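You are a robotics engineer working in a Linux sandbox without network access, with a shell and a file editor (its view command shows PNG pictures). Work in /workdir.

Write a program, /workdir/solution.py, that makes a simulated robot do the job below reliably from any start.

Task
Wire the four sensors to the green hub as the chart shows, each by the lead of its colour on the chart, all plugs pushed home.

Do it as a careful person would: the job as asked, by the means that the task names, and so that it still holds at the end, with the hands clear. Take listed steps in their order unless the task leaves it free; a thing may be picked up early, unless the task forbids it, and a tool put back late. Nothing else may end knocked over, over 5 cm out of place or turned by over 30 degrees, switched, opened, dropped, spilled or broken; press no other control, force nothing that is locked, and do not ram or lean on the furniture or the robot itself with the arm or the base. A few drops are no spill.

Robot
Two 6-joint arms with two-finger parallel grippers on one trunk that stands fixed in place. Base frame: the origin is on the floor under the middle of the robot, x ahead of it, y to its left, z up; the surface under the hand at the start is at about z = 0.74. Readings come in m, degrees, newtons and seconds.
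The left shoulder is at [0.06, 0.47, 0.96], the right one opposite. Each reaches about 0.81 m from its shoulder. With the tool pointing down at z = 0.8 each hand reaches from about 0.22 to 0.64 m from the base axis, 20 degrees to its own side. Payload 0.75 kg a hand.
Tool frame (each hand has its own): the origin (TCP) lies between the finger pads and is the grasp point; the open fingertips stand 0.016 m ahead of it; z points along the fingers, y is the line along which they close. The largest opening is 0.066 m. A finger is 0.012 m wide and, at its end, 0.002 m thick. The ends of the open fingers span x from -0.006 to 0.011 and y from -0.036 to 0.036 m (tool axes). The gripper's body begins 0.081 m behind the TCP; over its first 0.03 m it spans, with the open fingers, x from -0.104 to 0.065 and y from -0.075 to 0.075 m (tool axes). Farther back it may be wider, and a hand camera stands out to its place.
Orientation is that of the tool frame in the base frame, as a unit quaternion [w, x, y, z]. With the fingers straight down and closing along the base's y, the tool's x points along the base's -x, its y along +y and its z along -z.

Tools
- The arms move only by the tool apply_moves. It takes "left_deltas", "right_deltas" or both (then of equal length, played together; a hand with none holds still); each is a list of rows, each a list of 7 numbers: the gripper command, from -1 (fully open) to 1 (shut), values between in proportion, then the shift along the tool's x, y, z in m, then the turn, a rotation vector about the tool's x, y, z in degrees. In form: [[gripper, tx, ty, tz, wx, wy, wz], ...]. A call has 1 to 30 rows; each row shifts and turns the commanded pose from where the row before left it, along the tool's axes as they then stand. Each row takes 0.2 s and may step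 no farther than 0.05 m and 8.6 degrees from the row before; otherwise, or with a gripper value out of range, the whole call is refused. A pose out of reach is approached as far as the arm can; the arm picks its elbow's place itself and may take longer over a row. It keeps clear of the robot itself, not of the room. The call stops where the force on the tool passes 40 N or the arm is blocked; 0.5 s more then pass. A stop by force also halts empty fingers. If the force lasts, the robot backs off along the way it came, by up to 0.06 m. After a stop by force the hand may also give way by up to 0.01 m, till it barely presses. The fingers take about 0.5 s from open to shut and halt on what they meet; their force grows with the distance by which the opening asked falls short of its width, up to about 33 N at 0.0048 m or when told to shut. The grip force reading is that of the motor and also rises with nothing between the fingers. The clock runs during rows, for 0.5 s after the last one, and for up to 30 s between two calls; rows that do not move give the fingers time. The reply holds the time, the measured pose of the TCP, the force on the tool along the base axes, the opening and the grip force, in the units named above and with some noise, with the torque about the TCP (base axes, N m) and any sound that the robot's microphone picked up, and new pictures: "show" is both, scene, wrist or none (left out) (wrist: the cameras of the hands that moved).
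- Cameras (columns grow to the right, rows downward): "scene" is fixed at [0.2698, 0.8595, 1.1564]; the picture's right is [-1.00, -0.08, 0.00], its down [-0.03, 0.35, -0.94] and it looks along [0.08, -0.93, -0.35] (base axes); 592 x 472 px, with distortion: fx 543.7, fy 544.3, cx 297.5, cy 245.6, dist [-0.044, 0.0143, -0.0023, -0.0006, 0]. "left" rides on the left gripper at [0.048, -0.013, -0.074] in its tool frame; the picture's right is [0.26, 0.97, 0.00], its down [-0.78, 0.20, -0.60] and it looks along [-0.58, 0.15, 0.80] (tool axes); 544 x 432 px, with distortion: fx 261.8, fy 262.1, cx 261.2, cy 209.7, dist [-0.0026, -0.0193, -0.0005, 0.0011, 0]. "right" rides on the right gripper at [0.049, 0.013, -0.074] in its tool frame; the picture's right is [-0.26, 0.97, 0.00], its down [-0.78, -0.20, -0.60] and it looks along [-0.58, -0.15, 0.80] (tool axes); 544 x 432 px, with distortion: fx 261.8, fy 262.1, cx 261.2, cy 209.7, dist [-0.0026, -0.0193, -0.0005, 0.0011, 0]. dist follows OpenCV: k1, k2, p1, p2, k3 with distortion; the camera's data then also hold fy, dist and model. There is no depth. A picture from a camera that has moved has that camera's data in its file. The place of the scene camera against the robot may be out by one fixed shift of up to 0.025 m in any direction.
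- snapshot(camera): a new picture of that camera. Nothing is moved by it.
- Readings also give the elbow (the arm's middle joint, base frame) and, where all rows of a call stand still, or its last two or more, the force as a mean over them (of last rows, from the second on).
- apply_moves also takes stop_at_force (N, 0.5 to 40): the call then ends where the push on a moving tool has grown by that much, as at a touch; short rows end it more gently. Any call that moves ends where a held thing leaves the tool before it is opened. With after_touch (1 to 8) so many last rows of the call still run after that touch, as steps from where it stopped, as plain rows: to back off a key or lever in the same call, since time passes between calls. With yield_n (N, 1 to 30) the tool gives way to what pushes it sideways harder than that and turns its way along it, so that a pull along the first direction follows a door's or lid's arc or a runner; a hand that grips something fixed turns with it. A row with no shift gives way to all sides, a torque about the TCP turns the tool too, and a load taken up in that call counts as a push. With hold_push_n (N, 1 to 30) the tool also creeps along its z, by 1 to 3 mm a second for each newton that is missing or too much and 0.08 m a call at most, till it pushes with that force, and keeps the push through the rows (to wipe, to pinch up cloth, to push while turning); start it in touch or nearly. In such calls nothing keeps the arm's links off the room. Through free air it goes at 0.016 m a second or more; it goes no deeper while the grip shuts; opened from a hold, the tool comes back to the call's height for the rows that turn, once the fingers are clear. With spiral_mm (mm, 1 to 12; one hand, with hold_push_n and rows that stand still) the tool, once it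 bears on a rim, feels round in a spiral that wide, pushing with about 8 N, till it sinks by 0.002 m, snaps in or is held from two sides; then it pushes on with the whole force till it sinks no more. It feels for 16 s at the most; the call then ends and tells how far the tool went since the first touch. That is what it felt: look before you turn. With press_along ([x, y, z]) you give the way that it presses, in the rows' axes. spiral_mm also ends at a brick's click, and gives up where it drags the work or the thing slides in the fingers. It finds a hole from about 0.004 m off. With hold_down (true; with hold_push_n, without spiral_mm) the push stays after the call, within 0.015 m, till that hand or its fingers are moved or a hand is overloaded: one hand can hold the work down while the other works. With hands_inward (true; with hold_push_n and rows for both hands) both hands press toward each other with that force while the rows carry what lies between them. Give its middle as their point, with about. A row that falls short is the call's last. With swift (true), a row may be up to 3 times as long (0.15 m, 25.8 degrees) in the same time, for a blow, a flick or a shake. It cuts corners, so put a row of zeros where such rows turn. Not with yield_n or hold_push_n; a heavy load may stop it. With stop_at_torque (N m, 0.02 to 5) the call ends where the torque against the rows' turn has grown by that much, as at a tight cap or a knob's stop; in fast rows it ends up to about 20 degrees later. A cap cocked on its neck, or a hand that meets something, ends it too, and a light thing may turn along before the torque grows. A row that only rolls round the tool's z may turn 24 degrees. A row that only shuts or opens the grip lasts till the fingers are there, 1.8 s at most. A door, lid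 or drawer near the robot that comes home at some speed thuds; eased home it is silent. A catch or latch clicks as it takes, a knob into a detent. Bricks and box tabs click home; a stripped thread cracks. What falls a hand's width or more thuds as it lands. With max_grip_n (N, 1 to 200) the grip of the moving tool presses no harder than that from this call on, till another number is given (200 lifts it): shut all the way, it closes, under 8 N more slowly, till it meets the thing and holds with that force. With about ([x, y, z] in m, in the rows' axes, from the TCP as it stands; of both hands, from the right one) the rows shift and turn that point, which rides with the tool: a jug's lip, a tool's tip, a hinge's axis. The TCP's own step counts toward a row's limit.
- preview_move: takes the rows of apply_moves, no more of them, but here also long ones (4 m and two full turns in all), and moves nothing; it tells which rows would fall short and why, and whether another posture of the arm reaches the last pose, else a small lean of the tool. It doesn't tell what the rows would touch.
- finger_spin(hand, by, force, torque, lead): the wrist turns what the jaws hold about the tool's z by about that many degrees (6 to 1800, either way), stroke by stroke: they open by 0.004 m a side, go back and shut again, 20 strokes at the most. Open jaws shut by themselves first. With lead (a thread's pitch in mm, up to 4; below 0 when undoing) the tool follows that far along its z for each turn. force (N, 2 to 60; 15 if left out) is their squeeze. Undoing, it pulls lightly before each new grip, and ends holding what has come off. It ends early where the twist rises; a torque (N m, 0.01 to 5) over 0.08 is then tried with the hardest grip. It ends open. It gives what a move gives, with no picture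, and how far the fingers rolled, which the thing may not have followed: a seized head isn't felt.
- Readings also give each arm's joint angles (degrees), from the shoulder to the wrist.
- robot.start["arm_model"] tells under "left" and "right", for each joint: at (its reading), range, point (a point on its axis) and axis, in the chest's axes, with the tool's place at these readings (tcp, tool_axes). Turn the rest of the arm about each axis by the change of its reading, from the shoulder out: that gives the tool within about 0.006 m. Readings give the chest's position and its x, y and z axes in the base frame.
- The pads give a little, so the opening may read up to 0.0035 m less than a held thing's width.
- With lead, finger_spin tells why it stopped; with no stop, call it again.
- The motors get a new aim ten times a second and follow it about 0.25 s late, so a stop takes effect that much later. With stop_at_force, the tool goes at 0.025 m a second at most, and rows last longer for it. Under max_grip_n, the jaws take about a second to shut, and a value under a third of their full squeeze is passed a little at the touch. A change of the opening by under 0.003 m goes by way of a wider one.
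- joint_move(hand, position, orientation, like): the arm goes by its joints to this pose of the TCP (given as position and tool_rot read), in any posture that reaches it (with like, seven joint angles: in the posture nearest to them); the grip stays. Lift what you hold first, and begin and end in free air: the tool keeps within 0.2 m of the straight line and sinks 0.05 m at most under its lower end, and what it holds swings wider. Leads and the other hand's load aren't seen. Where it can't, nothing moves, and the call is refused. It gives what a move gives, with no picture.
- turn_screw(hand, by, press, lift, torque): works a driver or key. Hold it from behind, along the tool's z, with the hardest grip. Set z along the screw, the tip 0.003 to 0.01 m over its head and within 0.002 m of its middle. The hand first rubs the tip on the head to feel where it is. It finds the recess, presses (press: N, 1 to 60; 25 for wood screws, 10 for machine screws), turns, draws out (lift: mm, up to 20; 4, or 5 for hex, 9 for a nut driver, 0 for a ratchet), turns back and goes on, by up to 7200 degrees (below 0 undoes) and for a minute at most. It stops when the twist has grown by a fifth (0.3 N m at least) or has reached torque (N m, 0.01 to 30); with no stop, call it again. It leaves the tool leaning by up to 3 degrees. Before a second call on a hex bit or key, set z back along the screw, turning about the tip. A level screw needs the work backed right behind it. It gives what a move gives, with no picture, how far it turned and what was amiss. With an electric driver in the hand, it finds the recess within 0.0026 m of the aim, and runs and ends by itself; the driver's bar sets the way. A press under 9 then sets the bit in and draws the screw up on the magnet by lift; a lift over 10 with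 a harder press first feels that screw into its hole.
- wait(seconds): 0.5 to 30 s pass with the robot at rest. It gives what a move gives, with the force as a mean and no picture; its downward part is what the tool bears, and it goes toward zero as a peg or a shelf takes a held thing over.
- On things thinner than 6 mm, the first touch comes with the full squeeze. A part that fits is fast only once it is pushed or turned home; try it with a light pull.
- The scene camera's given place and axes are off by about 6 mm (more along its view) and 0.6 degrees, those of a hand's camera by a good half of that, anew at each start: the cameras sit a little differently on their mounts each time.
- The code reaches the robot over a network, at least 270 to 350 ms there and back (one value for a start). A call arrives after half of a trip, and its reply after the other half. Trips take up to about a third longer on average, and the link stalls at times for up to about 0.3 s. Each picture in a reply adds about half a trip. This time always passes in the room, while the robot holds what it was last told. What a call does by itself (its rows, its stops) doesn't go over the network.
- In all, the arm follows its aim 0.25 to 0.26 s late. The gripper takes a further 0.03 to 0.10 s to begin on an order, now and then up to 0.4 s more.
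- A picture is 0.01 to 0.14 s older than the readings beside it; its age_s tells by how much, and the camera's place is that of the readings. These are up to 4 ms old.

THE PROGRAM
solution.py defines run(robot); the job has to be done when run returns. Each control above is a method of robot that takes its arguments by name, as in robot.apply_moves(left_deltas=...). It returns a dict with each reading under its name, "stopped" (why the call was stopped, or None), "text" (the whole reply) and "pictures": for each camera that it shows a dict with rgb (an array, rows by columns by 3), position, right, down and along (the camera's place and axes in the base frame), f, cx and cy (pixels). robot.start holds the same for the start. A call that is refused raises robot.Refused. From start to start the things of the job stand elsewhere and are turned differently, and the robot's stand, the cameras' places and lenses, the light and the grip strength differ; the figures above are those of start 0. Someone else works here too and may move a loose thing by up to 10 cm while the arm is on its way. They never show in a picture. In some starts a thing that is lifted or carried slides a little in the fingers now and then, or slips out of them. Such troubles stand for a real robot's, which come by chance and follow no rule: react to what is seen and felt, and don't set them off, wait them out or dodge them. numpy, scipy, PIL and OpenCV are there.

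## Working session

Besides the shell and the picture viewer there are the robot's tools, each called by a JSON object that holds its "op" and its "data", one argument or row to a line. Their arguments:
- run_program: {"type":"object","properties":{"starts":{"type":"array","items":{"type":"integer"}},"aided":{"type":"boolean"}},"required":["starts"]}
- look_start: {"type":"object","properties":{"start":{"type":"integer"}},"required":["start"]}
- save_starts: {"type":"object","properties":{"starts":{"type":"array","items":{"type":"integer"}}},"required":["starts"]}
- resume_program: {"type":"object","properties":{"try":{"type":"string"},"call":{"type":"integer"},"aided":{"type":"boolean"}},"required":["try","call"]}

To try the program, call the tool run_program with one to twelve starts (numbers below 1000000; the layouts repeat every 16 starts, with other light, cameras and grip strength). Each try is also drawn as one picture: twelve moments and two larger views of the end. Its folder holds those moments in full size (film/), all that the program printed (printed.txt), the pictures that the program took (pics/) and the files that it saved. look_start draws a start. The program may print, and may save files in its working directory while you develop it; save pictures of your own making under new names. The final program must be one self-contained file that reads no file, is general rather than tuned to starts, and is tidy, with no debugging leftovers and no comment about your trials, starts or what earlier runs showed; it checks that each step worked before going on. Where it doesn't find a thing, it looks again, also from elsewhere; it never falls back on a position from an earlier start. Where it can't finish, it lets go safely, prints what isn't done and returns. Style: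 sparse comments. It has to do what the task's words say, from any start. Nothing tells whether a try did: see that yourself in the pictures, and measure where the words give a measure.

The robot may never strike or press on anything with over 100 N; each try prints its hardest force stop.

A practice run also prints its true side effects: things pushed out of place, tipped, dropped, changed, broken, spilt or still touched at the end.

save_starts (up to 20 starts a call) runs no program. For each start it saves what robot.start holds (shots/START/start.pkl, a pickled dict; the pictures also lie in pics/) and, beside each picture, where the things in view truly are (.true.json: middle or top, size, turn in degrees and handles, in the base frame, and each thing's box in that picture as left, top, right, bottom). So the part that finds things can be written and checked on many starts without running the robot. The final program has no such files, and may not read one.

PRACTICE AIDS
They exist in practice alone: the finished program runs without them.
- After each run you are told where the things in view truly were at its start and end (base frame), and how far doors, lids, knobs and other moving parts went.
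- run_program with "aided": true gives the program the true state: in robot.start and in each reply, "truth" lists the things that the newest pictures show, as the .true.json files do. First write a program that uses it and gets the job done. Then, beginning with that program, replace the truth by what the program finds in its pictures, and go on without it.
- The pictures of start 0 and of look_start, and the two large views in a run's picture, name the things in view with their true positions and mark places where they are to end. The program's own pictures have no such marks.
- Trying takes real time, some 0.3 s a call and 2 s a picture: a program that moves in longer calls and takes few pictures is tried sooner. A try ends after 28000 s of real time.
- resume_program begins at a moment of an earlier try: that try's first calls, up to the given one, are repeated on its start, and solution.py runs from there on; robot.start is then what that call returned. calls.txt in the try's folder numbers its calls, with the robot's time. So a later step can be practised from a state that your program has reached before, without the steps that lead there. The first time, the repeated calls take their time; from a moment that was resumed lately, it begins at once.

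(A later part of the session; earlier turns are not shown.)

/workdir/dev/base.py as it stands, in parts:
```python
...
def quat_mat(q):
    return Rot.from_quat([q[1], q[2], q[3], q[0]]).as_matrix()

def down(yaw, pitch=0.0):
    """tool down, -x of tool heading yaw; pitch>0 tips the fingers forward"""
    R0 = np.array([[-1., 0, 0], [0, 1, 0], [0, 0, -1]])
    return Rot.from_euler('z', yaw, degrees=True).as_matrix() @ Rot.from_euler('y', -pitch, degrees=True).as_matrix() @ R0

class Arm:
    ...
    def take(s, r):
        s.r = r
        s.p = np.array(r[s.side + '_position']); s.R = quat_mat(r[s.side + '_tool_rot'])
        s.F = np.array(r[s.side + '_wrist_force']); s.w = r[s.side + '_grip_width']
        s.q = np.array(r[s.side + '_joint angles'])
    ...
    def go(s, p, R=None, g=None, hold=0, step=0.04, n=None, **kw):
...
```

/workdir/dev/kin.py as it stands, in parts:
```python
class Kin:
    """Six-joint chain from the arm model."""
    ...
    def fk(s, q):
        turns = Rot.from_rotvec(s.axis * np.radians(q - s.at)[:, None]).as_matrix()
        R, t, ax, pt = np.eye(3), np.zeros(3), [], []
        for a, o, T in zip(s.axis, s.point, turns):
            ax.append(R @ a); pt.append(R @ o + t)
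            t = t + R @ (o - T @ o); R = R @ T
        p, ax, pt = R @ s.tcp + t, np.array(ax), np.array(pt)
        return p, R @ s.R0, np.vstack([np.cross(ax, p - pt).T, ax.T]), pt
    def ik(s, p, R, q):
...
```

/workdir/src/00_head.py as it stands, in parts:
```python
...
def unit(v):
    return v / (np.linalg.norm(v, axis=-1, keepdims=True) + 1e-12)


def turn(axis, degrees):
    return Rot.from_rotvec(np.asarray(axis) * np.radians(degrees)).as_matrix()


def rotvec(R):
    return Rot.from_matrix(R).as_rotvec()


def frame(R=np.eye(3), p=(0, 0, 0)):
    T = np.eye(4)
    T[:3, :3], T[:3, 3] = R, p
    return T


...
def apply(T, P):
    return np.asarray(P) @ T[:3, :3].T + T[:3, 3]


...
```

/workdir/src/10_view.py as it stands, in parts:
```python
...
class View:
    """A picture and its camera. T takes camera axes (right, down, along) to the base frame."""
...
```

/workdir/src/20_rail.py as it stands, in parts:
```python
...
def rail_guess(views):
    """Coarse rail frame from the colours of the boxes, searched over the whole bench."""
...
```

View /workdir/out/a.png

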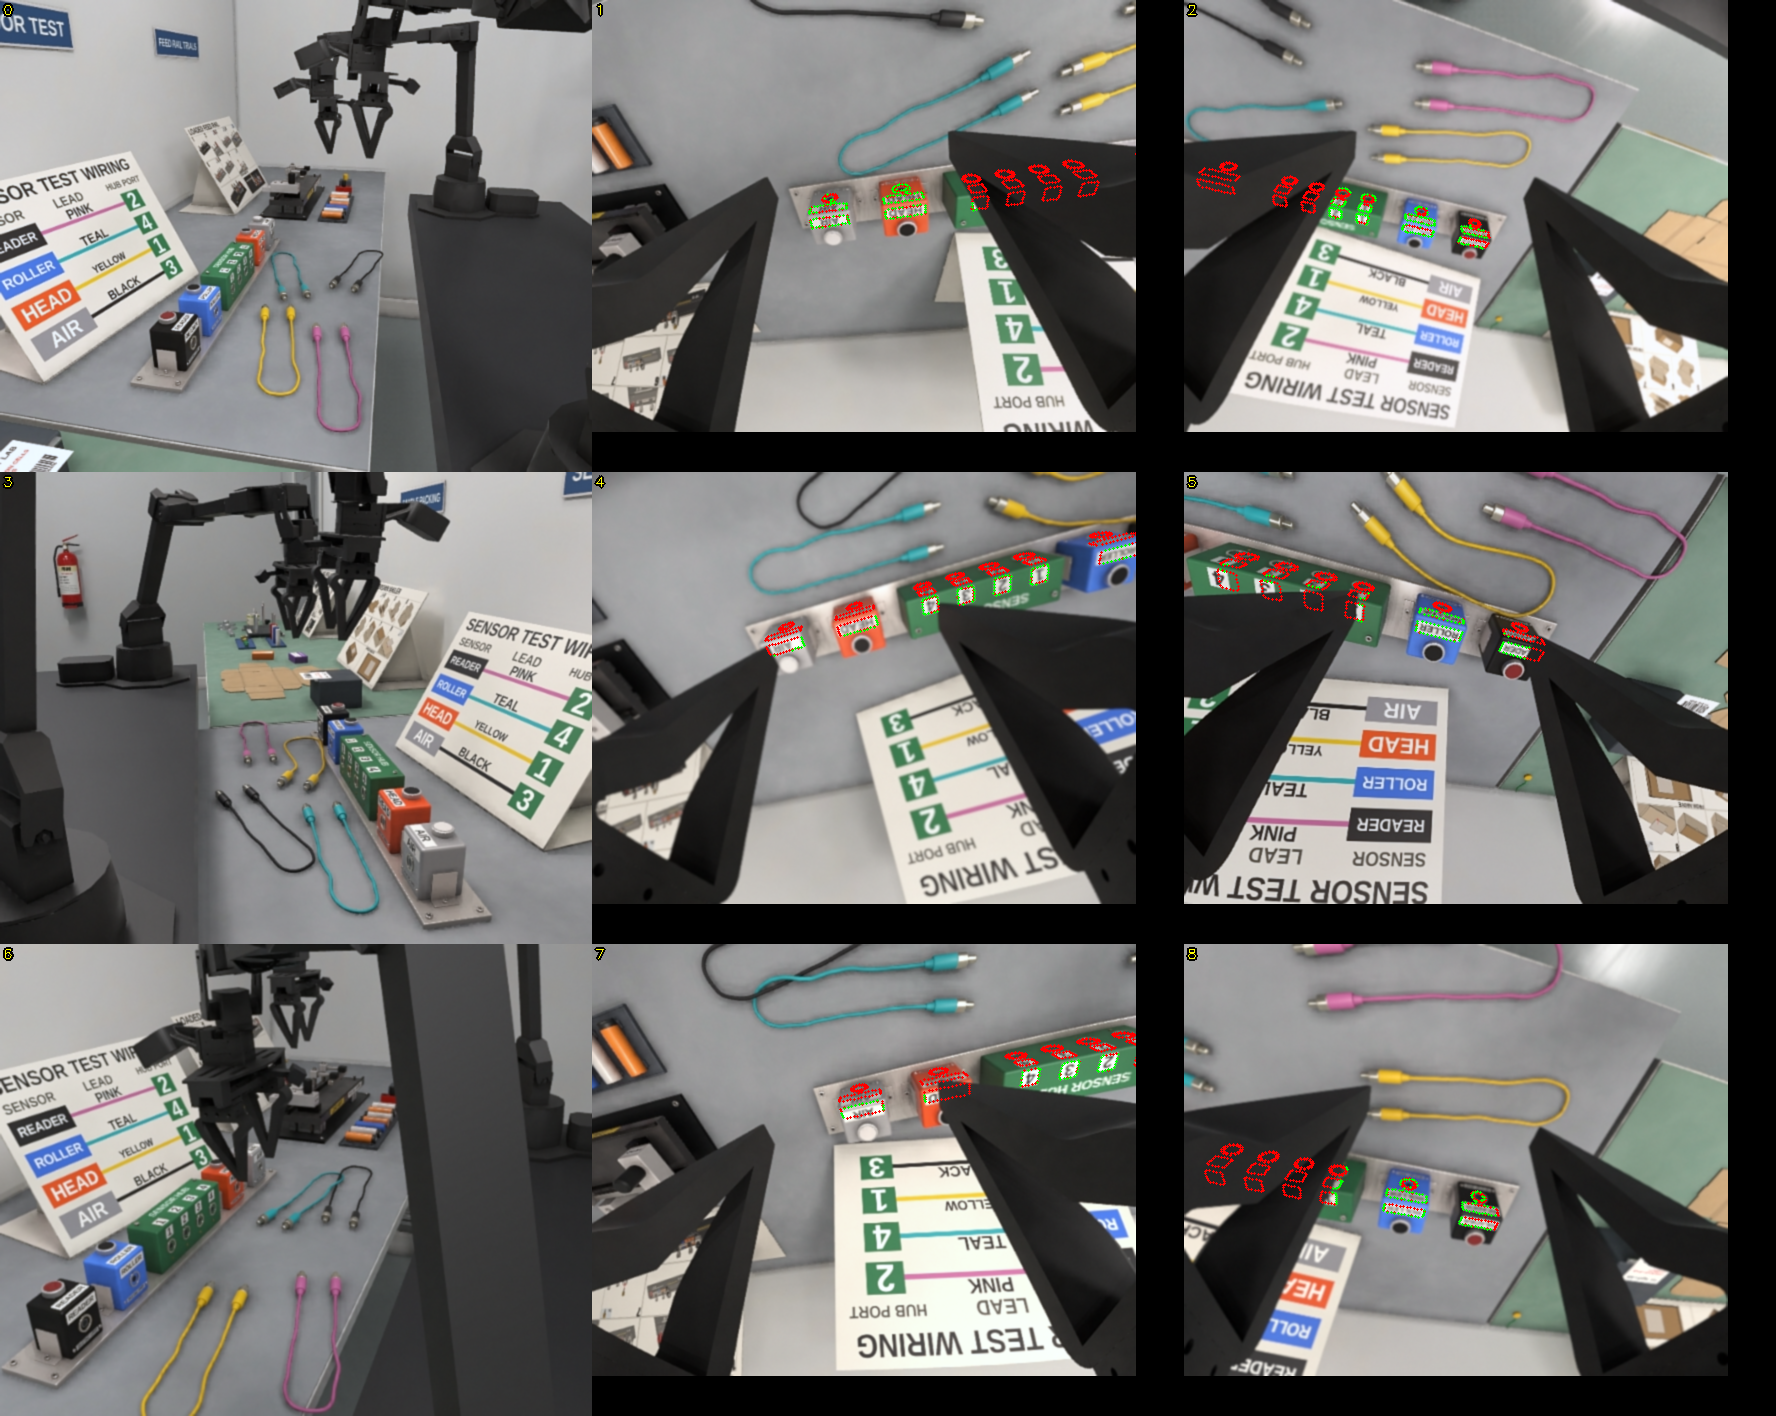

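```bash
cd /workdir; cat > /tmp/j.py <<'E'
exec(open('dev/base.py').read()); exec(open('dev/kin.py').read())
np.set_printoptions(precision=2,suppress=True,linewidth=170)
def pose(yaw, pitch, roll=0):
    return Rot.from_euler('z', yaw, degrees=True).as_matrix() @ Rot.from_euler('x', -roll, degrees=True).as_matrix() @ down(0, pitch)
st=pickle.load(open('shots/0/start.pkl','rb'))
l=pickle.load(open('runs/003_start0/log.pkl','rb'))
C=[([0.40,0.03,0.90],-20,10,0), ([0.44,0.03,0.82],-6,30,10), ([0.48,0.03,0.80],-6,30,15), ([0.49,-0.02,0.795],-6,30,20), ([0.47,0.02,0.79],-25,35,0),([0.49,0.12,0.80],-6,30,0),([0.50,0.19,0.79],-6,30,0),([0.52,0.19,0.87],-6,0,0),([0.52,0.07,0.87],-6,0,15),([0.44,0.2,0.85],-40,20,0)]
C+=[([0.40,-0.05,0.90],10,10,0), ([0.44,-0.05,0.82],-6,30,-10), ([0.47,-0.03,0.80],-6,30,-15),([0.47,-0.13,0.80],-6,30,0),([0.46,-0.20,0.79],-6,30,0),([0.49,-0.19,0.87],-6,0,0),([0.50,-0.09,0.87],-6,0,-15),([0.42,-0.2,0.85],30,20,0)]
C+=[(p,-77,30,0) for p in ([0.43,0.118,0.86],[0.43,0.118,0.80],[0.43,0.118,0.775])]
D=[];T=[]
for i,(r,c) in enumerate(zip(l,C)):
    side='left' if i<10 or i>17 else 'right'
    K=Kin(st,side); q=np.array(r[side+'_joint angles'])[K.idx]
    q=K.ik(np.array(r[side+'_position']),quat_mat(r[side+'_tool_rot']),q)
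    qc=K.ik(np.array(c[0]),pose(*c[1:]),q)
    J=K.fk(q)[2]; tau=J.T@np.r_[r[side+'_mean force'],r[side+'_ft_torque']]
    print(i,side[0],'q-qc',q-qc,'tau',tau)
    D.append(q-qc);T.append(tau)
D=np.array(D);T=np.array(T)
for j in range(6):
    a=np.polyfit(T[:,j],D[:,j],1); print(j,a,np.std(D[:,j]-np.polyval(a,T[:,j])))
print(l[3]['text'])
E
python3 /tmp/j.py | head -45
```

```text
0 l q-qc [-0.38 -0.1  -0.03  0.09  0.52  0.03] tau [-0.66  1.71  4.82  0.12  3.64  0.07]
1 l q-qc [-0.28 -0.61 -0.18  0.53  0.46 -0.55] tau [-0.41 -2.6  -2.01 -0.29 -0.31  0.04]
2 l q-qc [ 0.1  -0.38  0.23  0.02  0.45 -0.08] tau [-0.36  0.12  3.58  0.1   2.35 -0.08]
3 l q-qc [-0.19  0.05 -0.39  0.19  0.46 -0.44] tau [-0.83  0.7   3.98 -0.02  2.6  -0.11]
4 l q-qc [-0.24  2.09 -0.84  0.65  0.42 -0.4 ] tau [ 0.72  1.34 -3.41 -0.15 -2.2   0.09]
5 l q-qc [ 0.37  1.63 -0.35  0.68  0.17 -0.96] tau [ 1.33  1.54 -3.15 -0.24 -2.56 -0.08]
6 l q-qc [ 0.53  1.5  -0.1   0.6   0.26 -0.35] tau [ 1.03  1.73 -2.84 -0.12 -1.66  0.04]
7 l q-qc [ 0.09 -0.17 -0.1  -0.06  0.17  0.25] tau [0.32 1.15 4.25 0.07 3.06 0.02]
8 l q-qc [ 0.05  0.94 -2.34 -0.22  1.59  0.51] tau [ 0.95  2.64  5.11 -0.21  4.78 -0.03]
9 l q-qc [-0.06  1.51 -0.22  0.68  0.35 -0.61] tau [ 0.16  0.84 -3.24  0.16 -1.82  0.05]
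10 r q-qc [-0.26 -1.14  1.    0.19 -0.29 -0.33] tau [-0.46  1.83  5.2   0.22  3.31  0.02]
11 r q-qc [-0.2  -0.77 -0.46  0.39  0.24 -0.39] tau [-0.13 -2.81 -2.37 -0.35 -0.43  0.07]
12 r q-qc [ 0.12 -0.59 -0.1   0.38  0.97 -0.28] tau [-0.96  0.28  4.13  0.26  2.84 -0.05]
13 r q-qc [ 0.54  2.09 -1.09  0.44  0.05  0.1 ] tau [ 1.45  1.26 -3.76 -0.22 -3.07  0.06]
14 r q-qc [ 0.61  2.07 -0.7  -0.06 -0.06  0.52] tau [ 1.27  1.32 -3.41 -0.25 -1.98  0.09]
15 r q-qc [ 0.56 -0.2  -0.33  0.29  0.32  0.55] tau [ 0.22  1.26  4.77 -0.02  3.13 -0.02]
16 r q-qc [ 0.03 -0.79  0.51  0.11  0.3  -0.04] tau [ 0.72  1.88  5.58 -0.33  4.33 -0.09]
17 r q-qc [-0.29  1.27 -0.41  0.88  0.4  -0.44] tau [-0.21  0.69 -3.75  0.02 -2.06  0.12]
18 l q-qc [ 0.01 -0.56  0.53 -0.1  -0.19  0.08] tau [ 0.57 -0.01  3.3  -0.43  1.81 -0.06]
19 l q-qc [ 0.   -0.41 -0.27  0.17  0.12 -0.2 ] tau [ 0.02 -2.5  -2.1   0.25 -0.2  -0.07]
20 l q-qc [-0.   -0.33 -0.29 -0.47  0.37  0.64] tau [ 0.   -1.4   0.89 -0.14  0.9  -0.04]
0 [ 0.28 -0.01] 0.22418794802512612
1 [0.31 0.18] 0.969390548119799
2 [ 0.05 -0.32] 0.6240072285202088
3 [0.15 0.27] 0.3338589936915204
4 [0.05 0.29] 0.3580174333569971
5 [-0.24 -0.11] 0.41957592469881255
time: 10.3
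left_position: [0.4921, -0.0189, 0.7961]
left_tool_rot: [0.246, 0.005, 0.953, -0.179]
left_wrist_force: [-9.9, 14.1, 5.0]
left_mean force: [-10.34, 13.69, 3.43]
left_ft_torque: [0.17, -0.01, -0.03]
left_grip_width: 0.0661
left_grasp_force: 0.1
left_joint angles: [51.2, 52.2, 0.0, 65.2, -17.6, 29.3, 63.3]
left_elbow: [0.2346, 0.2574, 1.0952]
right_position: [0.3328, -0.3165, 1.0183]
right_tool_rot: [-0.005, 0.001, 1.0, 0.003]
right_wrist_force: [7.8, 4.7, 0.1]
right_mean force: [7.66, 4.85, -0.15]
right_ft_torque: [0.01, -0.21, -0.03]
right_grip_width: 0.0659
right_grasp_force: 0.0
right_joint angles: [29.0, -7.8, 0.0, 106.9, 0.6, 81.3, 29.0]
```

```bash
cd /workdir; cat > /tmp/main.py <<'E'
def pose(yaw, pitch, roll=0):
    return Rot.from_euler('z', yaw, degrees=True).as_matrix() @ Rot.from_euler('x', -roll, degrees=True).as_matrix() @ down(0, pitch)
def run(robot):
    import io, contextlib
    L, Rr = Arm(robot, 'left'), Arm(robot, 'right')
    Rr.go([0.33, -0.32, 1.02], down(0))
    p0 = np.array([0.46,0.08,0.81])
    L.go(p0, pose(0,25,10), hold=2)
    def show(tag):
        print(tag, 'cmd', np.round((L.cp-p0)*1e3,1), 'pos', np.round((L.p-p0)*1e3,1), 'F', L.F, L.q)
    for k in range(4):
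        L.take(robot.wait(seconds=2*2**k)); show('wait')
    for ax in (2,1,0):
        for s in [1]*8+[-1]*12+[1]*4:
            with contextlib.redirect_stdout(io.StringIO()):
                L.go(L.cp+np.eye(3)[ax]*0.003*s)
            show('xyz'[ax])
    for k in range(3):
        L.take(robot.wait(seconds=2*2**k)); show('wait')
E
cat dev/base.py /tmp/main.py > solution.py
```

```text
(no output)
```

{"op": "run_program", "data": {
  "starts": [0],
  "aided": true
}}

```text
start 0: the program ran to its end; ended at 126 s after 81 calls; force stops 0; side effects: none; picture: runs/004_start0/film.png
truly, at the start (base frame, m): pink lead middle [0.291, 0.34, 0.743]; pink plug middle [0.3, 0.204, 0.748], turned -167.0 degrees; pink plug middle [0.346, 0.216, 0.748], turned 26.0 degrees; teal lead middle [0.475, -0.114, 0.743]; teal plug middle [0.409, -0.006, 0.748], turned -143.0 degrees; teal plug middle [0.447, 0.023, 0.748], turned 38.0 degrees; yellow lead middle [0.375, 0.243, 0.743]; yellow plug middle [0.384, 0.107, 0.748], turned 16.0 degrees; yellow plug middle [0.43, 0.118, 0.748], turned 15.0 degrees; black lead middle [0.263, -0.176, 0.742]; black plug middle [0.305, -0.046, 0.747], turned -28.0 degrees; black plug middle [0.347, -0.069, 0.747], turned -28.0 degrees; trial cell middle [0.399, -0.454, 0.756], turned -90.0 degrees; wiring chart middle [0.748, -0.023, 0.873], turned -96.0 degrees
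truly, at the end (base frame, m): pink lead middle [0.291, 0.34, 0.743]; pink plug middle [0.3, 0.204, 0.748], turned -167.0 degrees; pink plug middle [0.346, 0.216, 0.748], turned 26.0 degrees; teal lead middle [0.475, -0.114, 0.743]; teal plug middle [0.409, -0.006, 0.748], turned -143.0 degrees; teal plug middle [0.447, 0.023, 0.748], turned 38.0 degrees; yellow lead middle [0.375, 0.243, 0.743]; yellow plug middle [0.384, 0.107, 0.748], turned 16.0 degrees; yellow plug middle [0.43, 0.118, 0.748], turned 15.0 degrees; black lead middle [0.263, -0.176, 0.742]; black plug middle [0.305, -0.046, 0.747], turned -28.0 degrees; black plug middle [0.347, -0.069, 0.747], turned -28.0 degrees; wiring chart middle [0.748, -0.023, 0.873], turned -96.0 degrees; trial cell middle [0.399, -0.454, 0.756], turned -90.0 degrees; trial cell middle [0.399, -0.496, 0.756], turned -90.0 degrees; sliding gripper head middle [0.555, -0.468, 0.828], slid to 0.0 (shut 0.0, open 0.149)
truly, parts that move: sliding gripper head slides from 0 (shut) to 149 (open) mm: 0 at the start, 0 to 0 on the way, 0 at the end
.1   2.1] [ 47.7  39.    0.   84.6 -21.2  34.2  65.1]
x cmd [15.  0.  0.] pos [12.9 -0.6  2.8] F [-10.8  11.1   2.3] [ 47.5  39.1   0.   84.1 -21.   34.4  64.6]
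x cmd [18.  0.  0.] pos [15.6 -0.6  2.1] F [-11.   12.    2.4] [ 47.3  39.5   0.   83.5 -20.8  34.5  64.2]
x cmd [21.  0.  0.] pos [19.9 -0.8  2.8] F [-11.1  11.2   2.7] [ 46.9  39.9   0.   82.6 -20.3  34.8  63.4]
x cmd [24.  0.  0.] pos [22.2 -0.8  2. ] F [-11.1  11.6   2.4] [ 46.7  40.3   0.   82.  -20.   34.9  62.9]
x cmd [21.  0.  0.] pos [22.3 -0.5  1.6] F [ 5.  -3.8  3. ] [ 46.7  40.3   0.   82.  -20.1  35.   63.1]
x cmd [18.  0.  0.] pos [20.3  0.2 -0.9] F [ 5.2 -4.4  0.7] [ 46.8  40.3   0.   82.4 -20.4  35.   63.5]
x cmd [15.  0.  0.] pos [16.9  0.9 -4. ] F [ 7.1 -6.7 -0.4] [ 47.1  40.3   0.   83.  -20.7  34.8  64.1]
x cmd [12.  0.  0.] pos [13.2  2.3 -7.8] F [ 8.1 -9.1 -2.6] [ 47.3  40.4   0.   83.7 -21.   34.5  64.6]
x cmd [9. 0. 0.] pos [  8.6   3.8 -11.9] F [10.  -9.8 -3.4] [ 47.6  40.3   0.   84.6 -21.4  34.2  65.3]
x cmd [6. 0. 0.] pos [  5.    3.3 -14.7] F [ 11.2 -11.7  -5.7] [ 47.9  40.3   0.   85.1 -21.8  34.1  65.9]
x cmd [3. 0. 0.] pos [  1.5   3.9 -16.6] F [ 11.7 -12.4  -7. ] [ 48.2  40.2   0.   85.7 -22.   34.   66.4]
x cmd [0. 0. 0.] pos [ -0.8   4.  -16.1] F [ 11.8 -13.   -6.7] [ 48.4  39.9   0.   86.2 -22.4  33.8  66.9]
x cmd [-3.  0.  0.] pos [ -3.5   3.6 -15.1] F [ 11.4 -13.   -5.8] [ 48.7  39.6   0.   86.8 -22.7  33.7  67.5]
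x cmd [-6.  0.  0.] pos [ -6.7   4.1 -15.7] F [ 11.3 -12.5  -6.1] [ 49.   39.3   0.   87.4 -23.   33.5  68. ]
x cmd [-9.  0.  0.] pos [ -9.9   3.7 -16.2] F [ 11.5 -12.5  -5.2] [ 49.3  39.1   0.   88.  -23.4  33.2  68.8]
x cmd [-12.   0.   0.] pos [-12.7   4.2 -15.9] F [ 10.9 -11.8  -6. ] [ 49.5  38.7   0.   88.7 -23.7  33.   69.3]
x cmd [-9.  0.  0.] pos [-12.8   4.2 -15.7] F [ 2.3 -3.6 -7.2] [ 49.5  38.6   0.   88.8 -23.7  33.   69.3]
x cmd [-6.  0.  0.] pos [-10.9   1.8 -13.1] F [-3.6  4.3 -4.3] [ 49.4  38.6   0.   88.3 -23.4  32.9  68.8]
x cmd [-3.  0.  0.] pos [ -7.2   2.2 -10.8] F [-4.9  4.6 -3.5] [ 49.1  38.6   0.   87.8 -23.   33.   68. ]
x cmd [0. 0. 0.] pos [-3.2  2.3 -7.9] F [-6.1  5.9 -1.9] [ 48.7  38.6   0.   87.3 -22.7  33.2  67.5]
wait cmd [0. 0. 0.] pos [-2.8  1.6 -6.9] F [-5.3  4.6 -2.9] [ 48.7  38.6   0.   87.1 -22.7  33.3  67.5]
wait cmd [0. 0. 0.] pos [-1.8  1.3 -6. ] F [-2.5  2.3 -0.7] [ 48.7  38.5   0.   87.  -22.7  33.3  67.5]
wait cmd [0. 0. 0.] pos [-1.1  1.1 -5. ] F [ 0.3  0.5 -0.9] [ 48.6  38.5   0.   86.8 -22.6  33.4  67.5]
```

```bash
cd /workdir; cat runs/004_start0/printed.txt | sed 's/  */ /g' | cut -c1-120 | head -64
```

```text
t=1.9 right cmd [ 0.33 -0.32 1.02] err [ 4.3 5.9 -1.5] rot [0.3 0.3 0. ] F [10.7 6.4 0.9] w 0.0659 gf 0.2 stop None q [ 
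t=5.0 left cmd [0.46 0.08 0.81] err [-1.2 2.8 1. ] rot [0.3 0.3 0.3] F [-8.6 10.8 4.4] w 0.0661 gf 0.1 stop None q [ 48.
wait cmd [0. 0. 0.] pos [-0.7 1.9 1.1] F [-7.1 8.5 3.3] [ 48.6 37.6 0. 87.2 -22.6 33.6 67.5]
wait cmd [0. 0. 0.] pos [-0.4 1.4 1.2] F [-5.3 6.1 3.5] [ 48.6 37.7 0. 87. -22.6 33.5 67.5]
wait cmd [0. 0. 0.] pos [-0.1 0.8 0.7] F [-3.9 3.2 3.8] [ 48.6 37.8 0. 86.9 -22.6 33.5 67.5]
wait cmd [0. 0. 0.] pos [ 0.1 0.5 -0.4] F [-1.6 1.7 1.8] [ 48.6 38. 0. 86.8 -22.6 33.4 67.5]
z cmd [0. 0. 3.] pos [-0.1 0.7 -0.5] F [ 1.4 -1.1 -1.1] [ 48.6 38. 0. 86.8 -22.6 33.5 67.5]
z cmd [0. 0. 6.] pos [-1. 2.1 -1.1] F [ 0. 0.5 -2.7] [ 48.6 38. 0. 86.8 -22.4 33.9 67.5]
z cmd [0. 0. 9.] pos [-1.8 2.6 -1.4] F [ 1.6 -1. -4.6] [ 48.6 38. 0. 86.8 -22.1 34.3 67.2]
z cmd [ 0. 0. 12.] pos [-2.6 3.4 -1.7] F [ 2.8 -2. -4.4] [ 48.6 38. 0. 86.8 -21.8 34.6 66.8]
z cmd [ 0. 0. 15.] pos [-3.4 4.4 -2.2] F [ 1.5 -0.6 -8.1] [ 48.6 38. 0. 86.8 -21.6 35. 66.4]
z cmd [ 0. 0. 18.] pos [-3.8 4.9 -0.2] F [ 2.8 -3.8 -7.8] [ 48.6 37.7 0. 86.8 -21.4 35.4 66.3]
z cmd [ 0. 0. 21.] pos [-4.1 5.3 0.9] F [ 0.6 -0.4 -8.2] [ 48.6 37.6 0. 86.7 -21.2 35.8 66. ]
z cmd [ 0. 0. 24.] pos [-4.2 5.5 3.8] F [ 0. -0.1 -7.1] [ 48.6 37.3 0. 86.7 -21. 36.2 65.8]
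z cmd [ 0. 0. 21.] pos [-3.7 4.8 4.6] F [ 0.2 -1.5 -4.3] [ 48.6 37.2 0. 86.6 -21. 36.2 65.8]
z cmd [ 0. 0. 18.] pos [-3.1 4.2 5.3] F [ 0. -0.5 -3.2] [ 48.6 37.2 0. 86.5 -21.1 36. 65.8]
z cmd [ 0. 0. 15.] pos [-2.7 3.4 5.8] F [-2.8 3.7 -0.8] [ 48.6 37.2 0. 86.5 -21.2 35.8 65.9]
z cmd [ 0. 0. 12.] pos [-1.5 2. 6.8] F [-1.5 1.5 -0.6] [ 48.6 37.2 0. 86.5 -21.5 35.3 66.2]
z cmd [0. 0. 9.] pos [-0.6 1.7 7.3] F [-3.2 2.7 2.3] [ 48.6 37.2 0. 86.4 -21.6 35.1 66.4]
z cmd [0. 0. 6.] pos [0.3 0.6 7.7] F [0.4 0.3 3.1] [ 48.6 37.2 0. 86.4 -21.9 34.7 66.7]
z cmd [0. 0. 3.] pos [ 1.4 -1. 8.5] F [ 0.3 -1. 5. ] [ 48.6 37.2 0. 86.4 -22.2 34.2 67.2]
z cmd [0. 0. 0.] pos [ 1.3 -0.8 5.7] F [-0.8 -0.2 4. ] [ 48.6 37.5 0. 86.5 -22.3 33.9 67.2]
z cmd [ 0. 0. -3.] pos [ 1.7 -1.1 3.5] F [-0.3 -1. 4.5] [ 48.6 37.8 0. 86.5 -22.6 33.5 67.5]
z cmd [ 0. 0. -6.] pos [ 1.3 -0.8 -1.1] F [-1.4 1.5 4.6] [ 48.6 38.3 0. 86.5 -22.9 33.2 67.9]
z cmd [ 0. 0. -9.] pos [ 1.4 -0.9 -4.1] F [-0.9 2.4 5. ] [ 48.6 38.7 0. 86.5 -23. 32.9 68. ]
z cmd [ 0. 0. -12.] pos [ 1.4 -1.1 -7.4] F [-0.5 1.5 4.5] [ 48.6 39. 0. 86.5 -23.2 32.5 68.3]
z cmd [ 0. 0. -9.] pos [ 1.3 -1.1 -7.6] F [1.3 0.7 2.3] [ 48.6 39.1 0. 86.5 -23.2 32.5 68.3]
z cmd [ 0. 0. -6.] pos [ 0.5 -0.3 -8. ] F [-1. 2.2 -0.5] [ 48.6 39.1 0. 86.6 -23. 32.8 68.2]
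z cmd [ 0. 0. -3.] pos [ 0. 0.3 -8.3] F [ 2.6 -2.7 -2.6] [ 48.6 39.1 0. 86.5 -22.8 33.1 67.9]
z cmd [0. 0. 0.] pos [-0.5 0.7 -8.5] F [ 5.8 -6.2 -4.1] [ 48.6 39.1 0. 86.6 -22.7 33.3 67.6]
y cmd [0. 3. 0.] pos [ -2.5 3.7 -11.4] F [ 8.1 -11.4 -4.3] [ 48.6 39. 0. 87.1 -22.7 33.3 67.4]
y cmd [0. 6. 0.] pos [ -2.3 6.9 -13.6] F [ 9.1 -12.4 -5.1] [ 48.3 39. 0. 87.6 -22.7 33. 67.2]
y cmd [0. 9. 0.] pos [ -4. 10.3 -16.2] F [ 10.9 -12.6 -6.4] [ 48.1 38.8 0. 88.4 -22.7 32.6 67.2]
y cmd [ 0. 12. 0.] pos [ -3.2 13.3 -15.7] F [ 9.9 -12.8 -6. ] [ 47.9 38.5 0. 88.9 -22.7 32.3 67. ]
y cmd [ 0. 15. 0.] pos [ -4.3 16.6 -14.9] F [ 9.6 -13. -6.4] [ 47.6 37.9 0. 90. -22.7 31.8 67. ]
y cmd [ 0. 18. 0.] pos [ -3.9 19.9 -15.3] F [ 10.5 -13. -4.7] [ 47.4 37.6 0. 90.6 -22.8 31.4 66.9]
y cmd [ 0. 21. 0.] pos [ -4.2 22.9 -15.2] F [ 9.7 -13.1 -5.3] [ 47.1 37.3 0. 91.3 -22.9 31. 66.8]
y cmd [ 0. 24. 0.] pos [ -4.7 25.8 -15. ] F [ 10.7 -11.7 -5.6] [ 46.9 36.9 0. 92. -22.9 30.7 66.8]
y cmd [ 0. 21. 0.] pos [ -4.7 25.8 -14.8] F [-1.2 2.8 -6.2] [ 46.9 36.9 0. 92. -22.9 30.7 66.7]
y cmd [ 0. 18. 0.] pos [ -2.7 22.7 -11.4] F [-2.5 4.2 -4.1] [ 47. 36.8 0. 91.4 -22.9 31. 66.7]
y cmd [ 0. 15. 0.] pos [-2. 17.9 -7.1] F [-4.4 6.4 -1.8] [ 47.3 36.8 0. 90.5 -22.9 31.4 66.7]
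y cmd [ 0. 12. 0.] pos [-1.2 14.6 -3.6] F [-6.8 7.5 -0.9] [ 47.6 36.8 0. 89.8 -22.8 31.8 66.7]
y cmd [0. 9. 0.] pos [-0.4 10.4 -0.1] F [-6.5 10.3 0.6] [ 47.8 36.8 0. 89.1 -22.8 32.3 66.8]
y cmd [0. 6. 0.] pos [1.3 6.8 2.4] F [-8.9 11.3 1.8] [ 48. 37. 0. 88.2 -22.7 32.7 66.8]
y cmd [0. 3. 0.] pos [1.6 4.5 2.8] F [-9. 10.9 1.7] [ 48.1 37.3 0. 87.6 -22.6 33. 66.8]
y cmd [0. 0. 0.] pos [0.7 2.1 2.3] F [-9.9 12.2 2.9] [ 48.4 37.5 0. 87.2 -22.6 33.2 67. ]
y cmd [ 0. -3. 0.] pos [ 0.3 -0.7 2.5] F [-9.5 12.5 2.5] [ 48.6 37.8 0. 86.7 -22.5 33.5 67.2]
y cmd [ 0. -6. 0.] pos [ 0.3 -3.9 2.6] F [-8.8 11.6 2.2] [ 48.9 38.1 0. 86. -22.5 34. 67.3]
y cmd [ 0. -9. 0.] pos [-0.3 -7.1 2. ] F [-8.7 12.2 3.4] [ 49.2 38.6 0. 85.3 -22.5 34.4 67.5]
y cmd [ 0. -12. 0.] pos [ 0.2 -10.1 2.5] F [-8.9 12.6 1.4] [ 49.4 39. 0. 84.4 -22.5 34.8 67.5]
y cmd [ 0. -9. 0.] pos [ 0.3 -10.3 2.5] F [-2.2 0.7 4.4] [ 49.4 39. 0. 84.4 -22.5 34.8 67.5]
y cmd [ 0. -6. 0.] pos [ 0.4 -7.8 0. ] F [ 3.7 -6.5 2.9] [ 49.2 39. 0. 84.9 -22.5 34.5 67.5]
y cmd [ 0. -3. 0.] pos [-1.8 -3.7 -4.8] F [ 5.1 -8.5 -0.3] [ 49.1 39. 0. 85.8 -22.5 34.1 67.5]
y cmd [0. 0. 0.] pos [-1.8 -0.6 -7.2] F [ 6.1 -8.7 -2.2] [ 48.8 39. 0. 86.3 -22.5 33.8 67.5]
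x cmd [3. 0. 0.] pos [ 0. 1.4 -7.2] F [-2.4 1.3 -0.9] [ 48.5 39. 0. 86.3 -22.4 33.8 66.9]
x cmd [6. 0. 0.] pos [ 3.6 0.5 -4. ] F [-7.9 7.9 0.2] [ 48.2 39. 0. 85.7 -21.9 33.8 66.1]
x cmd [9. 0. 0.] pos [ 5.7 0.2 -2.5] F [-8.5 8.9 0.4] [ 48. 39. 0. 85.4 -21.7 33.8 65.8]
x cmd [12. 0. 0.] pos [10.4 -0.7 1.7] F [-11.3 11.1 2.1] [ 47.7 39. 0. 84.6 -21.2 34.2 65.1]
x cmd [15. 0. 0.] pos [12.9 -0.6 2.8] F [-10.8 11.1 2.3] [ 47.5 39.1 0. 84.1 -21. 34.4 64.6]
x cmd [18. 0. 0.] pos [15.6 -0.6 2.1] F [-11. 12. 2.4] [ 47.3 39.5 0. 83.5 -20.8 34.5 64.2]
x cmd [21. 0. 0.] pos [19.9 -0.8 2.8] F [-11.1 11.2 2.7] [ 46.9 39.9 0. 82.6 -20.3 34.8 63.4]
x cmd [24. 0. 0.] pos [22.2 -0.8 2. ] F [-11.1 11.6 2.4] [ 46.7 40.3 0. 82. -20. 34.9 62.9]
x cmd [21. 0. 0.] pos [22.3 -0.5 1.6] F [ 5. -3.8 3. ] [ 46.7 40.3 0. 82. -20.1 35. 63.1]
x cmd [18. 0. 0.] pos [20.3 0.2 -0.9] F [ 5.2 -4.4 0.7] [ 46.8 40.3 0. 82.4 -20.4 35. 63.5]
```

```bash
cd /workdir; sed -i "s/J=K.fk(q)\[2\]; tau=.*/_,_,J,pt=K.fk(q); Jw=np.cross(J[3:].T,pt[4]-pt).T; tau=np.r_[(Jw.T@r[side+'_mean force'])[:3],(J[3:].T@r[side+'_ft_torque'])[3:]]/; s/^print(l\[3\].*//" /tmp/j.py; python3 /tmp/j.py | cut -c1-120
```

```text
0 l q-qc [-0.38 -0.1  -0.03  0.09  0.52  0.03] tau [-0.24 -1.91  1.2   0.13  0.36  0.07]
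1 l q-qc [-0.28 -0.61 -0.18  0.53  0.46 -0.55] tau [-0.32 -2.09 -1.5   0.05  0.32  0.04]
2 l q-qc [ 0.1  -0.38  0.23  0.02  0.45 -0.08] tau [ 0.21 -2.18  1.28 -0.09  0.39 -0.08]
3 l q-qc [-0.19  0.05 -0.39  0.19  0.46 -0.44] tau [-0.29 -1.84  1.45 -0.12  0.13 -0.11]
4 l q-qc [-0.24  2.09 -0.84  0.65  0.42 -0.4 ] tau [-0.04  3.43 -1.32  0.09  0.23  0.09]
5 l q-qc [ 0.37  1.63 -0.35  0.68  0.17 -0.96] tau [ 0.19  3.78 -0.91 -0.09 -0.27 -0.08]
6 l q-qc [ 0.53  1.5  -0.1   0.6   0.26 -0.35] tau [ 0.41  3.24 -1.32  0.05  0.34  0.04]
7 l q-qc [ 0.09 -0.17 -0.1  -0.06  0.17  0.25] tau [ 0.35 -1.91  1.19 -0.06 -0.36  0.02]
8 l q-qc [ 0.05  0.94 -2.34 -0.22  1.59  0.51] tau [-0.12 -2.01  0.46 -0.1   0.03 -0.04]
9 l q-qc [-0.06  1.51 -0.22  0.68  0.35 -0.61] tau [ 0.24  2.67 -1.41  0.06  0.36  0.05]
10 r q-qc [-0.26 -1.14  1.    0.19 -0.29 -0.33] tau [-0.07 -1.46  1.9   0.1  -0.3   0.02]
11 r q-qc [-0.2  -0.77 -0.46  0.39  0.24 -0.39] tau [-0.14 -2.15 -1.71  0.1   0.31  0.07]
12 r q-qc [ 0.12 -0.59 -0.1   0.38  0.97 -0.28] tau [ 0.18 -2.34  1.51 -0.09  0.34 -0.05]
13 r q-qc [ 0.54  2.09 -1.09  0.44  0.05  0.1 ] tau [ 0.04  3.88 -1.14  0.08 -0.33  0.06]
14 r q-qc [ 0.61  2.07 -0.7  -0.06 -0.06  0.52] tau [ 0.38  3.1  -1.63  0.1   0.31  0.09]
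15 r q-qc [ 0.56 -0.2  -0.33  0.29  0.32  0.55] tau [ 0.19 -1.87  1.64 -0.09 -0.34 -0.02]
16 r q-qc [ 0.03 -0.79  0.51  0.11  0.3  -0.04] tau [-0.19 -2.37  1.33 -0.1   0.27 -0.09]
17 r q-qc [-0.29  1.27 -0.41  0.88  0.4  -0.44] tau [-0.17  2.76 -1.68  0.11  0.33  0.12]
18 l q-qc [ 0.01 -0.56  0.53 -0.1  -0.19  0.08] tau [-0.16 -1.79  1.52 -0.07 -0.13 -0.06]
19 l q-qc [ 0.   -0.41 -0.27  0.17  0.12 -0.2 ] tau [-0.03 -1.97 -1.57 -0.08  0.37 -0.07]
20 l q-qc [-0.   -0.33 -0.29 -0.47  0.37  0.64] tau [-0.45 -2.18  0.12 -0.05  0.29 -0.04]
0 [0.85 0.06] 0.22022964728951874
1 [0.4  0.44] 0.42128387468603234
2 [ 0.19 -0.28] 0.5958112317478975
3 [1.58 0.26] 0.30489668351336857
4 [0.41 0.29] 0.3657838117952863
5 [-0.26 -0.11] 0.419502719453019
```

```bash
cd /workdir; cat > src/30_arm.py <<'E'

# ---------------------------------------------------------------- the arms

DOWN = np.diag([-1.0, 1, -1])
OPEN = 0.066


def pose(p, yaw=0.0, pitch=0.0, roll=0.0):
    """Tool frame: fingers down, camera behind; pitch tips the fingers ahead, roll leans the wrist to the left."""
    return frame(turn(EZ, yaw) @ turn(EX, -roll) @ turn(EY, -pitch) @ DOWN, p)


def pose_angles(T):
    yaw, roll, pitch = Rot.from_matrix(T[:3, :3] @ DOWN).as_euler('ZXY', degrees=True)
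    return np.array([yaw, -pitch, -roll])


class Arm:
    # The joints stick: each trails its command by this much (degrees) while it turns up or down.
    LAG_UP = np.array([0.25, 0.45, 0.55, 0.15, 0.05, 0.4])
    LAG_DOWN = np.array([0.35, 1.75, 0.45, 0.55, 0.45, 0.4])

    def __init__(self, robot, side):
        self.robot, self.side, self.sign = robot, side, 1 if side == 'left' else -1
        start = robot.start
        model = start['arm_model'][side]
        self.used = [i for i, a in enumerate(model['axis']) if np.linalg.norm(a) > 0.5]
        chest = frame(np.array(start['chest axes']).T, start['chest position'])
        self.at = np.array(model['at'])[self.used]
        self.low, self.high = np.array(model['range'])[self.used].T
        self.axes = unit(np.array(model['axis'])[self.used] @ chest[:3, :3].T)
        self.points = apply(chest, np.array(model['point'])[self.used])
        self.home = chest @ frame(Rot.from_matrix(np.array(model['tool_axes']).T).as_matrix(), model['tcp'])
        self.cross = np.array([np.cross(np.eye(3), a) for a in self.axes])
        self.read(start)
        self.cmd = self.q.copy()
        self.opening = self.width
        self.mount = inv(self.chain(self.q)[0]) @ View(start['pictures'][side]).T

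    def chain(self, q):
        """Tool frame, joint axes and points on them at joint angles q."""
        a = np.radians(q - self.at)[:, None, None]
        turns = np.eye(3) + np.sin(a) * self.cross + (1 - np.cos(a)) * self.cross @ self.cross
        R, t, axes, points = np.eye(3), np.zeros(3), np.empty((6, 3)), np.empty((6, 3))
        for i, (o, M) in enumerate(zip(self.points, turns)):
            axes[i], points[i] = R @ self.axes[i], R @ o + t
            t, R = t + R @ (o - M @ o), R @ M
        return frame(R, t) @ self.home, axes, points

    def solve(self, goal, q, model=None):
        """Joint angles near q that put the tool at goal, or None."""
        q = np.array(q, float)
        for _ in range(30):
            T, axes, points = (model or self.chain)(q)
            e = np.r_[goal[:3, 3] - T[:3, 3], 0.2 * rotvec(goal[:3, :3] @ T[:3, :3].T)]
            if np.abs(e).max() < 2e-5:
                return q
            J = np.vstack([np.cross(axes, T[:3, 3] - points).T, 0.2 * axes.T])
            d = np.degrees(np.linalg.solve(J.T @ J + 1e-6 * np.eye(6), J.T @ e))
            q = np.clip(q + d * min(1, 25 / np.abs(d).max()), self.low, self.high)
        return None

    def read(self, reply):
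        s = self.side
        w, x, y, z = reply[s + '_tool_rot']
        T = frame(Rot.from_quat([x, y, z, w]).as_matrix(), reply[s + '_position'])
        coarse = np.array(reply[s + '_joint angles'])[self.used]
        fine = self.solve(T, coarse)
        self.q = coarse if fine is None or np.abs(fine - coarse).max() > 1 else fine
        self.force = np.array(reply.get(s + '_mean force', reply[s + '_wrist_force']))
        self.width = reply[s + '_grip_width']
        self.reply = reply

    def drive(self, path, hold=0, **options):
        """Sends the commanded joints through the given angles."""
        grip = float(np.clip(1 - 2 * self.opening / OPEN, -1, 1))
        rows, q0, T0 = [], self.cmd, self.chain(self.cmd)[0]
        for q in path:
            d = gap(T0, self.chain(q)[0])
            n = int(max(np.linalg.norm(d[:3]) / 0.04, np.linalg.norm(d[3:]) / 0.12, np.abs(q - q0).max() / 12)) + 1
            for k in range(1, n + 1):
                T = self.chain(q0 + (q - q0) * k / n)[0]
                d = gap(T0, T)
                rows.append([grip, *map(float, d[:3]), *map(float, np.degrees(d[3:]))])
                T0 = T
            q0 = q
        rows += [[grip, 0, 0, 0, 0, 0, 0]] * hold
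        for i in range(0, len(rows), 30):
            more = {k: v for k, v in options.items() if k != 'show' or i + 30 >= len(rows)}
            self.read(self.robot.apply_moves(**{self.side + '_deltas': rows[i:i + 30]}, **more))
        self.cmd = q0
        return self.reply

E
cat > dev/build.sh <<'E'
#!/bin/bash
cd /workdir; cat src/*.py "$@" > solution.py
E
chmod +x dev/build.sh
cat > /tmp/main.py <<'E'
import pickle
def goto(a, T, **kw):
    T0 = a.chain(a.cmd)[0]; A0, A1 = pose_angles(T0), pose_angles(T)
    n = int(max(np.linalg.norm(T[:3,3]-T0[:3,3])/0.035, np.abs(A1-A0).max()/6))+1
    path, q = [], a.cmd
    for k in range(1, n+1):
        q = a.solve(pose(T0[:3,3]+(T[:3,3]-T0[:3,3])*k/n, *(A0+(A1-A0)*k/n)), q)
        if q is None or q[1] > 63 or q[2] < 20 or q[4] < 10: print('skip', a.side, T[:3,3], A1, q); return None
        path.append(q)
    return a.drive(path, hold=2, **kw)
def run(robot):
    G = rail_guess([View(p) for p in robot.start['pictures'].values()])
    arms = [Arm(robot, 'left'), Arm(robot, 'right')]
    log = []
    for a in arms: goto(a, pose([0.3, a.sign*0.33, 1.0]))
    for a in arms:
        s = a.sign; y0 = G[1,3]; x0 = G[0,3]
        ym = s*max(s*y0, 0.0)
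        for dx, y, z, yaw, pitch, roll in [(-.14,.16,.98,0,0,0),(-.13,.10,.92,0,25,0),(-.10,.08,.87,0,25,15),(-.08,.06,.82,0,25,20),(-.07,.10,.81,0,20,0),(-.07,.17,.81,0,20,0),(-.07,.19,.82,0,5,0),
                (-.1,.2,.88,-35,20,0),(-.11,.17,.86,-70,20,0),(-.11,.14,.82,-70,25,0),(-.16,.1,.82,-50,25,0),(-.2,.1,.85,-20,10,0),(-.16,.08,.85,0,0,0),(-.16,.06,.85,35,0,0),(-.14,.08,.84,60,5,0),(-.12,.12,.9,20,15,-15),(-.12,.1,.9,0,10,35),(-.2,.15,.97,-10,-15,0)]:
            yy = ym + s*y if s*y0 > 0 else s*y + 0.5*y0
            r = goto(a, pose([x0+dx, yy, z], s*yaw, pitch, s*roll), show='wrist')
            if r: log.append((a.side, a.cmd, r))
        goto(a, pose([0.3, a.sign*0.33, 1.0]))
    pickle.dump((robot.start, log), open('log.pkl', 'wb'))
E
dev/build.sh /tmp/main.py
```

```text
(no output)
```

{"op": "run_program", "data": {
  "starts": [0,1,12],
  "aided": true
}}

```text
start 0: the program ran to its end; ended at 97 s after 40 calls; force stops 0; side effects: none; picture: runs/005_start0/film.png
truly, at the start (base frame, m): pink lead middle [0.291, 0.34, 0.743]; pink plug middle [0.3, 0.204, 0.748], turned -167.0 degrees; pink plug middle [0.346, 0.216, 0.748], turned 26.0 degrees; teal lead middle [0.475, -0.114, 0.743]; teal plug middle [0.409, -0.006, 0.748], turned -143.0 degrees; teal plug middle [0.447, 0.023, 0.748], turned 38.0 degrees; yellow lead middle [0.375, 0.243, 0.743]; yellow plug middle [0.384, 0.107, 0.748], turned 16.0 degrees; yellow plug middle [0.43, 0.118, 0.748], turned 15.0 degrees; black lead middle [0.263, -0.176, 0.742]; black plug middle [0.305, -0.046, 0.747], turned -28.0 degrees; black plug middle [0.347, -0.069, 0.747], turned -28.0 degrees; trial cell middle [0.399, -0.454, 0.756], turned -90.0 degrees; wiring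 chart middle [0.748, -0.023, 0.873], turned -96.0 degrees
truly, at the end (base frame, m): pink lead middle [0.291, 0.34, 0.743]; pink plug middle [0.3, 0.204, 0.748], turned -167.0 degrees; pink plug middle [0.346, 0.216, 0.748], turned 26.0 degrees; teal lead middle [0.475, -0.114, 0.743]; teal plug middle [0.409, -0.006, 0.748], turned -143.0 degrees; teal plug middle [0.447, 0.023, 0.748], turned 38.0 degrees; yellow lead middle [0.375, 0.243, 0.743]; yellow plug middle [0.384, 0.107, 0.748], turned 16.0 degrees; yellow plug middle [0.43, 0.118, 0.748], turned 15.0 degrees; black lead middle [0.263, -0.176, 0.742]; black plug middle [0.305, -0.046, 0.747], turned -28.0 degrees; black plug middle [0.347, -0.069, 0.747], turned -28.0 degrees; trial cell middle [0.399, -0.454, 0.756], turned -90.0 degrees; trial cell middle [0.399, -0.496, 0.756], turned -90.0 degrees; round lot divider middle [0.399, -0.538, 0.756], turned -90.0 degrees; sliding gripper head middle [0.555, -0.468, 0.828], slid to 0.0 (shut 0.0, open 0.149)
truly, parts that move: sliding gripper head slides from 0 (shut) to 149 (open) mm: 0 at the start, 0 to 0 on the way, 0 at the end

start 1: the program ran to its end; ended at 101 s after 40 calls; force stops 0; side effects: none; picture: runs/005_start1/film.png
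truly, at the start (base frame, m): pink lead middle [0.302, 0.199, 0.743]; pink plug middle [0.303, 0.062, 0.748], turned -170.0 degrees; pink plug middle [0.35, 0.071, 0.748], turned 13.0 degrees; teal lead middle [0.463, -0.201, 0.743]; teal plug middle [0.396, -0.083, 0.748], turned -159.0 degrees; teal plug middle [0.44, -0.066, 0.748], turned 22.0 degrees; yellow lead middle [0.401, 0.147, 0.743]; yellow plug middle [0.408, 0.011, 0.748], turned 20.0 degrees; yellow plug middle [0.455, 0.022, 0.748], turned 14.0 degrees; black lead middle [0.288, -0.264, 0.743]; black plug middle [0.295, -0.128, 0.748], turned 166.0 degrees; black plug middle [0.342, -0.139, 0.748], turned 165.0 degrees; trial cell middle [0.399, -0.604, 0.756], turned -90.0 degrees
truly, at the end (base frame, m): pink lead middle [0.302, 0.199, 0.743]; pink plug middle [0.303, 0.062, 0.748], turned -170.0 degrees; pink plug middle [0.35, 0.071, 0.748], turned 13.0 degrees; teal lead middle [0.463, -0.201, 0.743]; teal plug middle [0.396, -0.083, 0.748], turned -159.0 degrees; teal plug middle [0.44, -0.066, 0.748], turned 22.0 degrees; yellow lead middle [0.401, 0.147, 0.743]; yellow plug middle [0.408, 0.011, 0.748], turned 20.0 degrees; yellow plug middle [0.455, 0.022, 0.748], turned 14.0 degrees; black lead middle [0.288, -0.264, 0.743]; black plug middle [0.295, -0.128, 0.748], turned 166.0 degrees; black plug middle [0.342, -0.139, 0.748], turned 165.0 degrees; address label middle [0.572, 0.49, 0.815], turned -90.0 degrees; trial cell middle [0.399, -0.604, 0.756], turned -90.0 degrees; brown mailer right inner wall middle [0.459, 0.591, 0.741], turned to -0.0 degrees (shut 90.0, open 0.0); trial cell middle [0.399, -0.646, 0.756], turned -90.0 degrees
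truly, parts that move: brown mailer right inner wall turns from 90 (shut) to 0 (open) degrees: -0 at the start, -0 to -0 on the way, -0 at the end; brown mailer right wall top turns from 90 (shut) to 0 (open) degrees: -0 at the start, -0 to -0 on the way, -0 at the end; sliding gripper head slides from 0 (shut) to 149 (open) mm: 0 at the start, 0 to 0 on the way, 0 at the end

start 12: the program ran to its end; ended at 98 s after 40 calls; force stops 0; side effects: none; picture: runs/005_start12/film.png
truly, at the start (base frame, m): pink lead middle [0.271, 0.283, 0.743]; pink plug middle [0.294, 0.148, 0.747], turned -160.0 degrees; pink plug middle [0.339, 0.165, 0.747], turned -160.0 degrees; teal lead middle [0.359, -0.193, 0.744]; teal plug middle [0.403, -0.063, 0.748], turned -25.0 degrees; teal plug middle [0.443, -0.086, 0.747], turned -29.0 degrees; yellow lead middle [0.462, 0.186, 0.743]; yellow plug middle [0.387, 0.074, 0.748], turned -26.0 degrees; yellow plug middle [0.43, 0.052, 0.748], turned -27.0 degrees; black lead middle [0.309, -0.205, 0.744]; black plug middle [0.278, -0.07, 0.748], turned -178.0 degrees; black plug middle [0.322, -0.072, 0.748], turned -176.0 degrees
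truly, at the end (base frame, m): pink lead middle [0.271, 0.283, 0.743]; pink plug middle [0.294, 0.148, 0.747], turned -160.0 degrees; pink plug middle [0.339, 0.165, 0.747], turned -160.0 degrees; teal lead middle [0.359, -0.193, 0.744]; teal plug middle [0.403, -0.063, 0.748], turned -25.0 degrees; teal plug middle [0.443, -0.086, 0.747], turned -29.0 degrees; yellow lead middle [0.462, 0.186, 0.743]; yellow plug middle [0.387, 0.074, 0.748], turned -26.0 degrees; yellow plug middle [0.43, 0.052, 0.748], turned -27.0 degrees; black lead middle [0.309, -0.205, 0.744]; black plug middle [0.278, -0.07, 0.748], turned -178.0 degrees; black plug middle [0.322, -0.072, 0.748], turned -176.0 degrees; trial cell middle [0.399, -0.554, 0.756], turned -90.0 degrees; trial cell middle [0.399, -0.596, 0.756], turned -90.0 degrees; sliding gripper head middle [0.555, -0.568, 0.828], slid to 0.0 (shut 0.0, open 0.149); round lot divider middle [0.399, -0.638, 0.756], turned -90.0 degrees
truly, parts that move: brown mailer right inner wall turns from 90 (shut) to 0 (open) degrees: -0 at the start, -0 to -0 on the way, -0 at the end; sliding gripper head slides from 0 (shut) to 149 (open) mm: 0 at the start, 0 to 0 on the way, 0 at the end
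```

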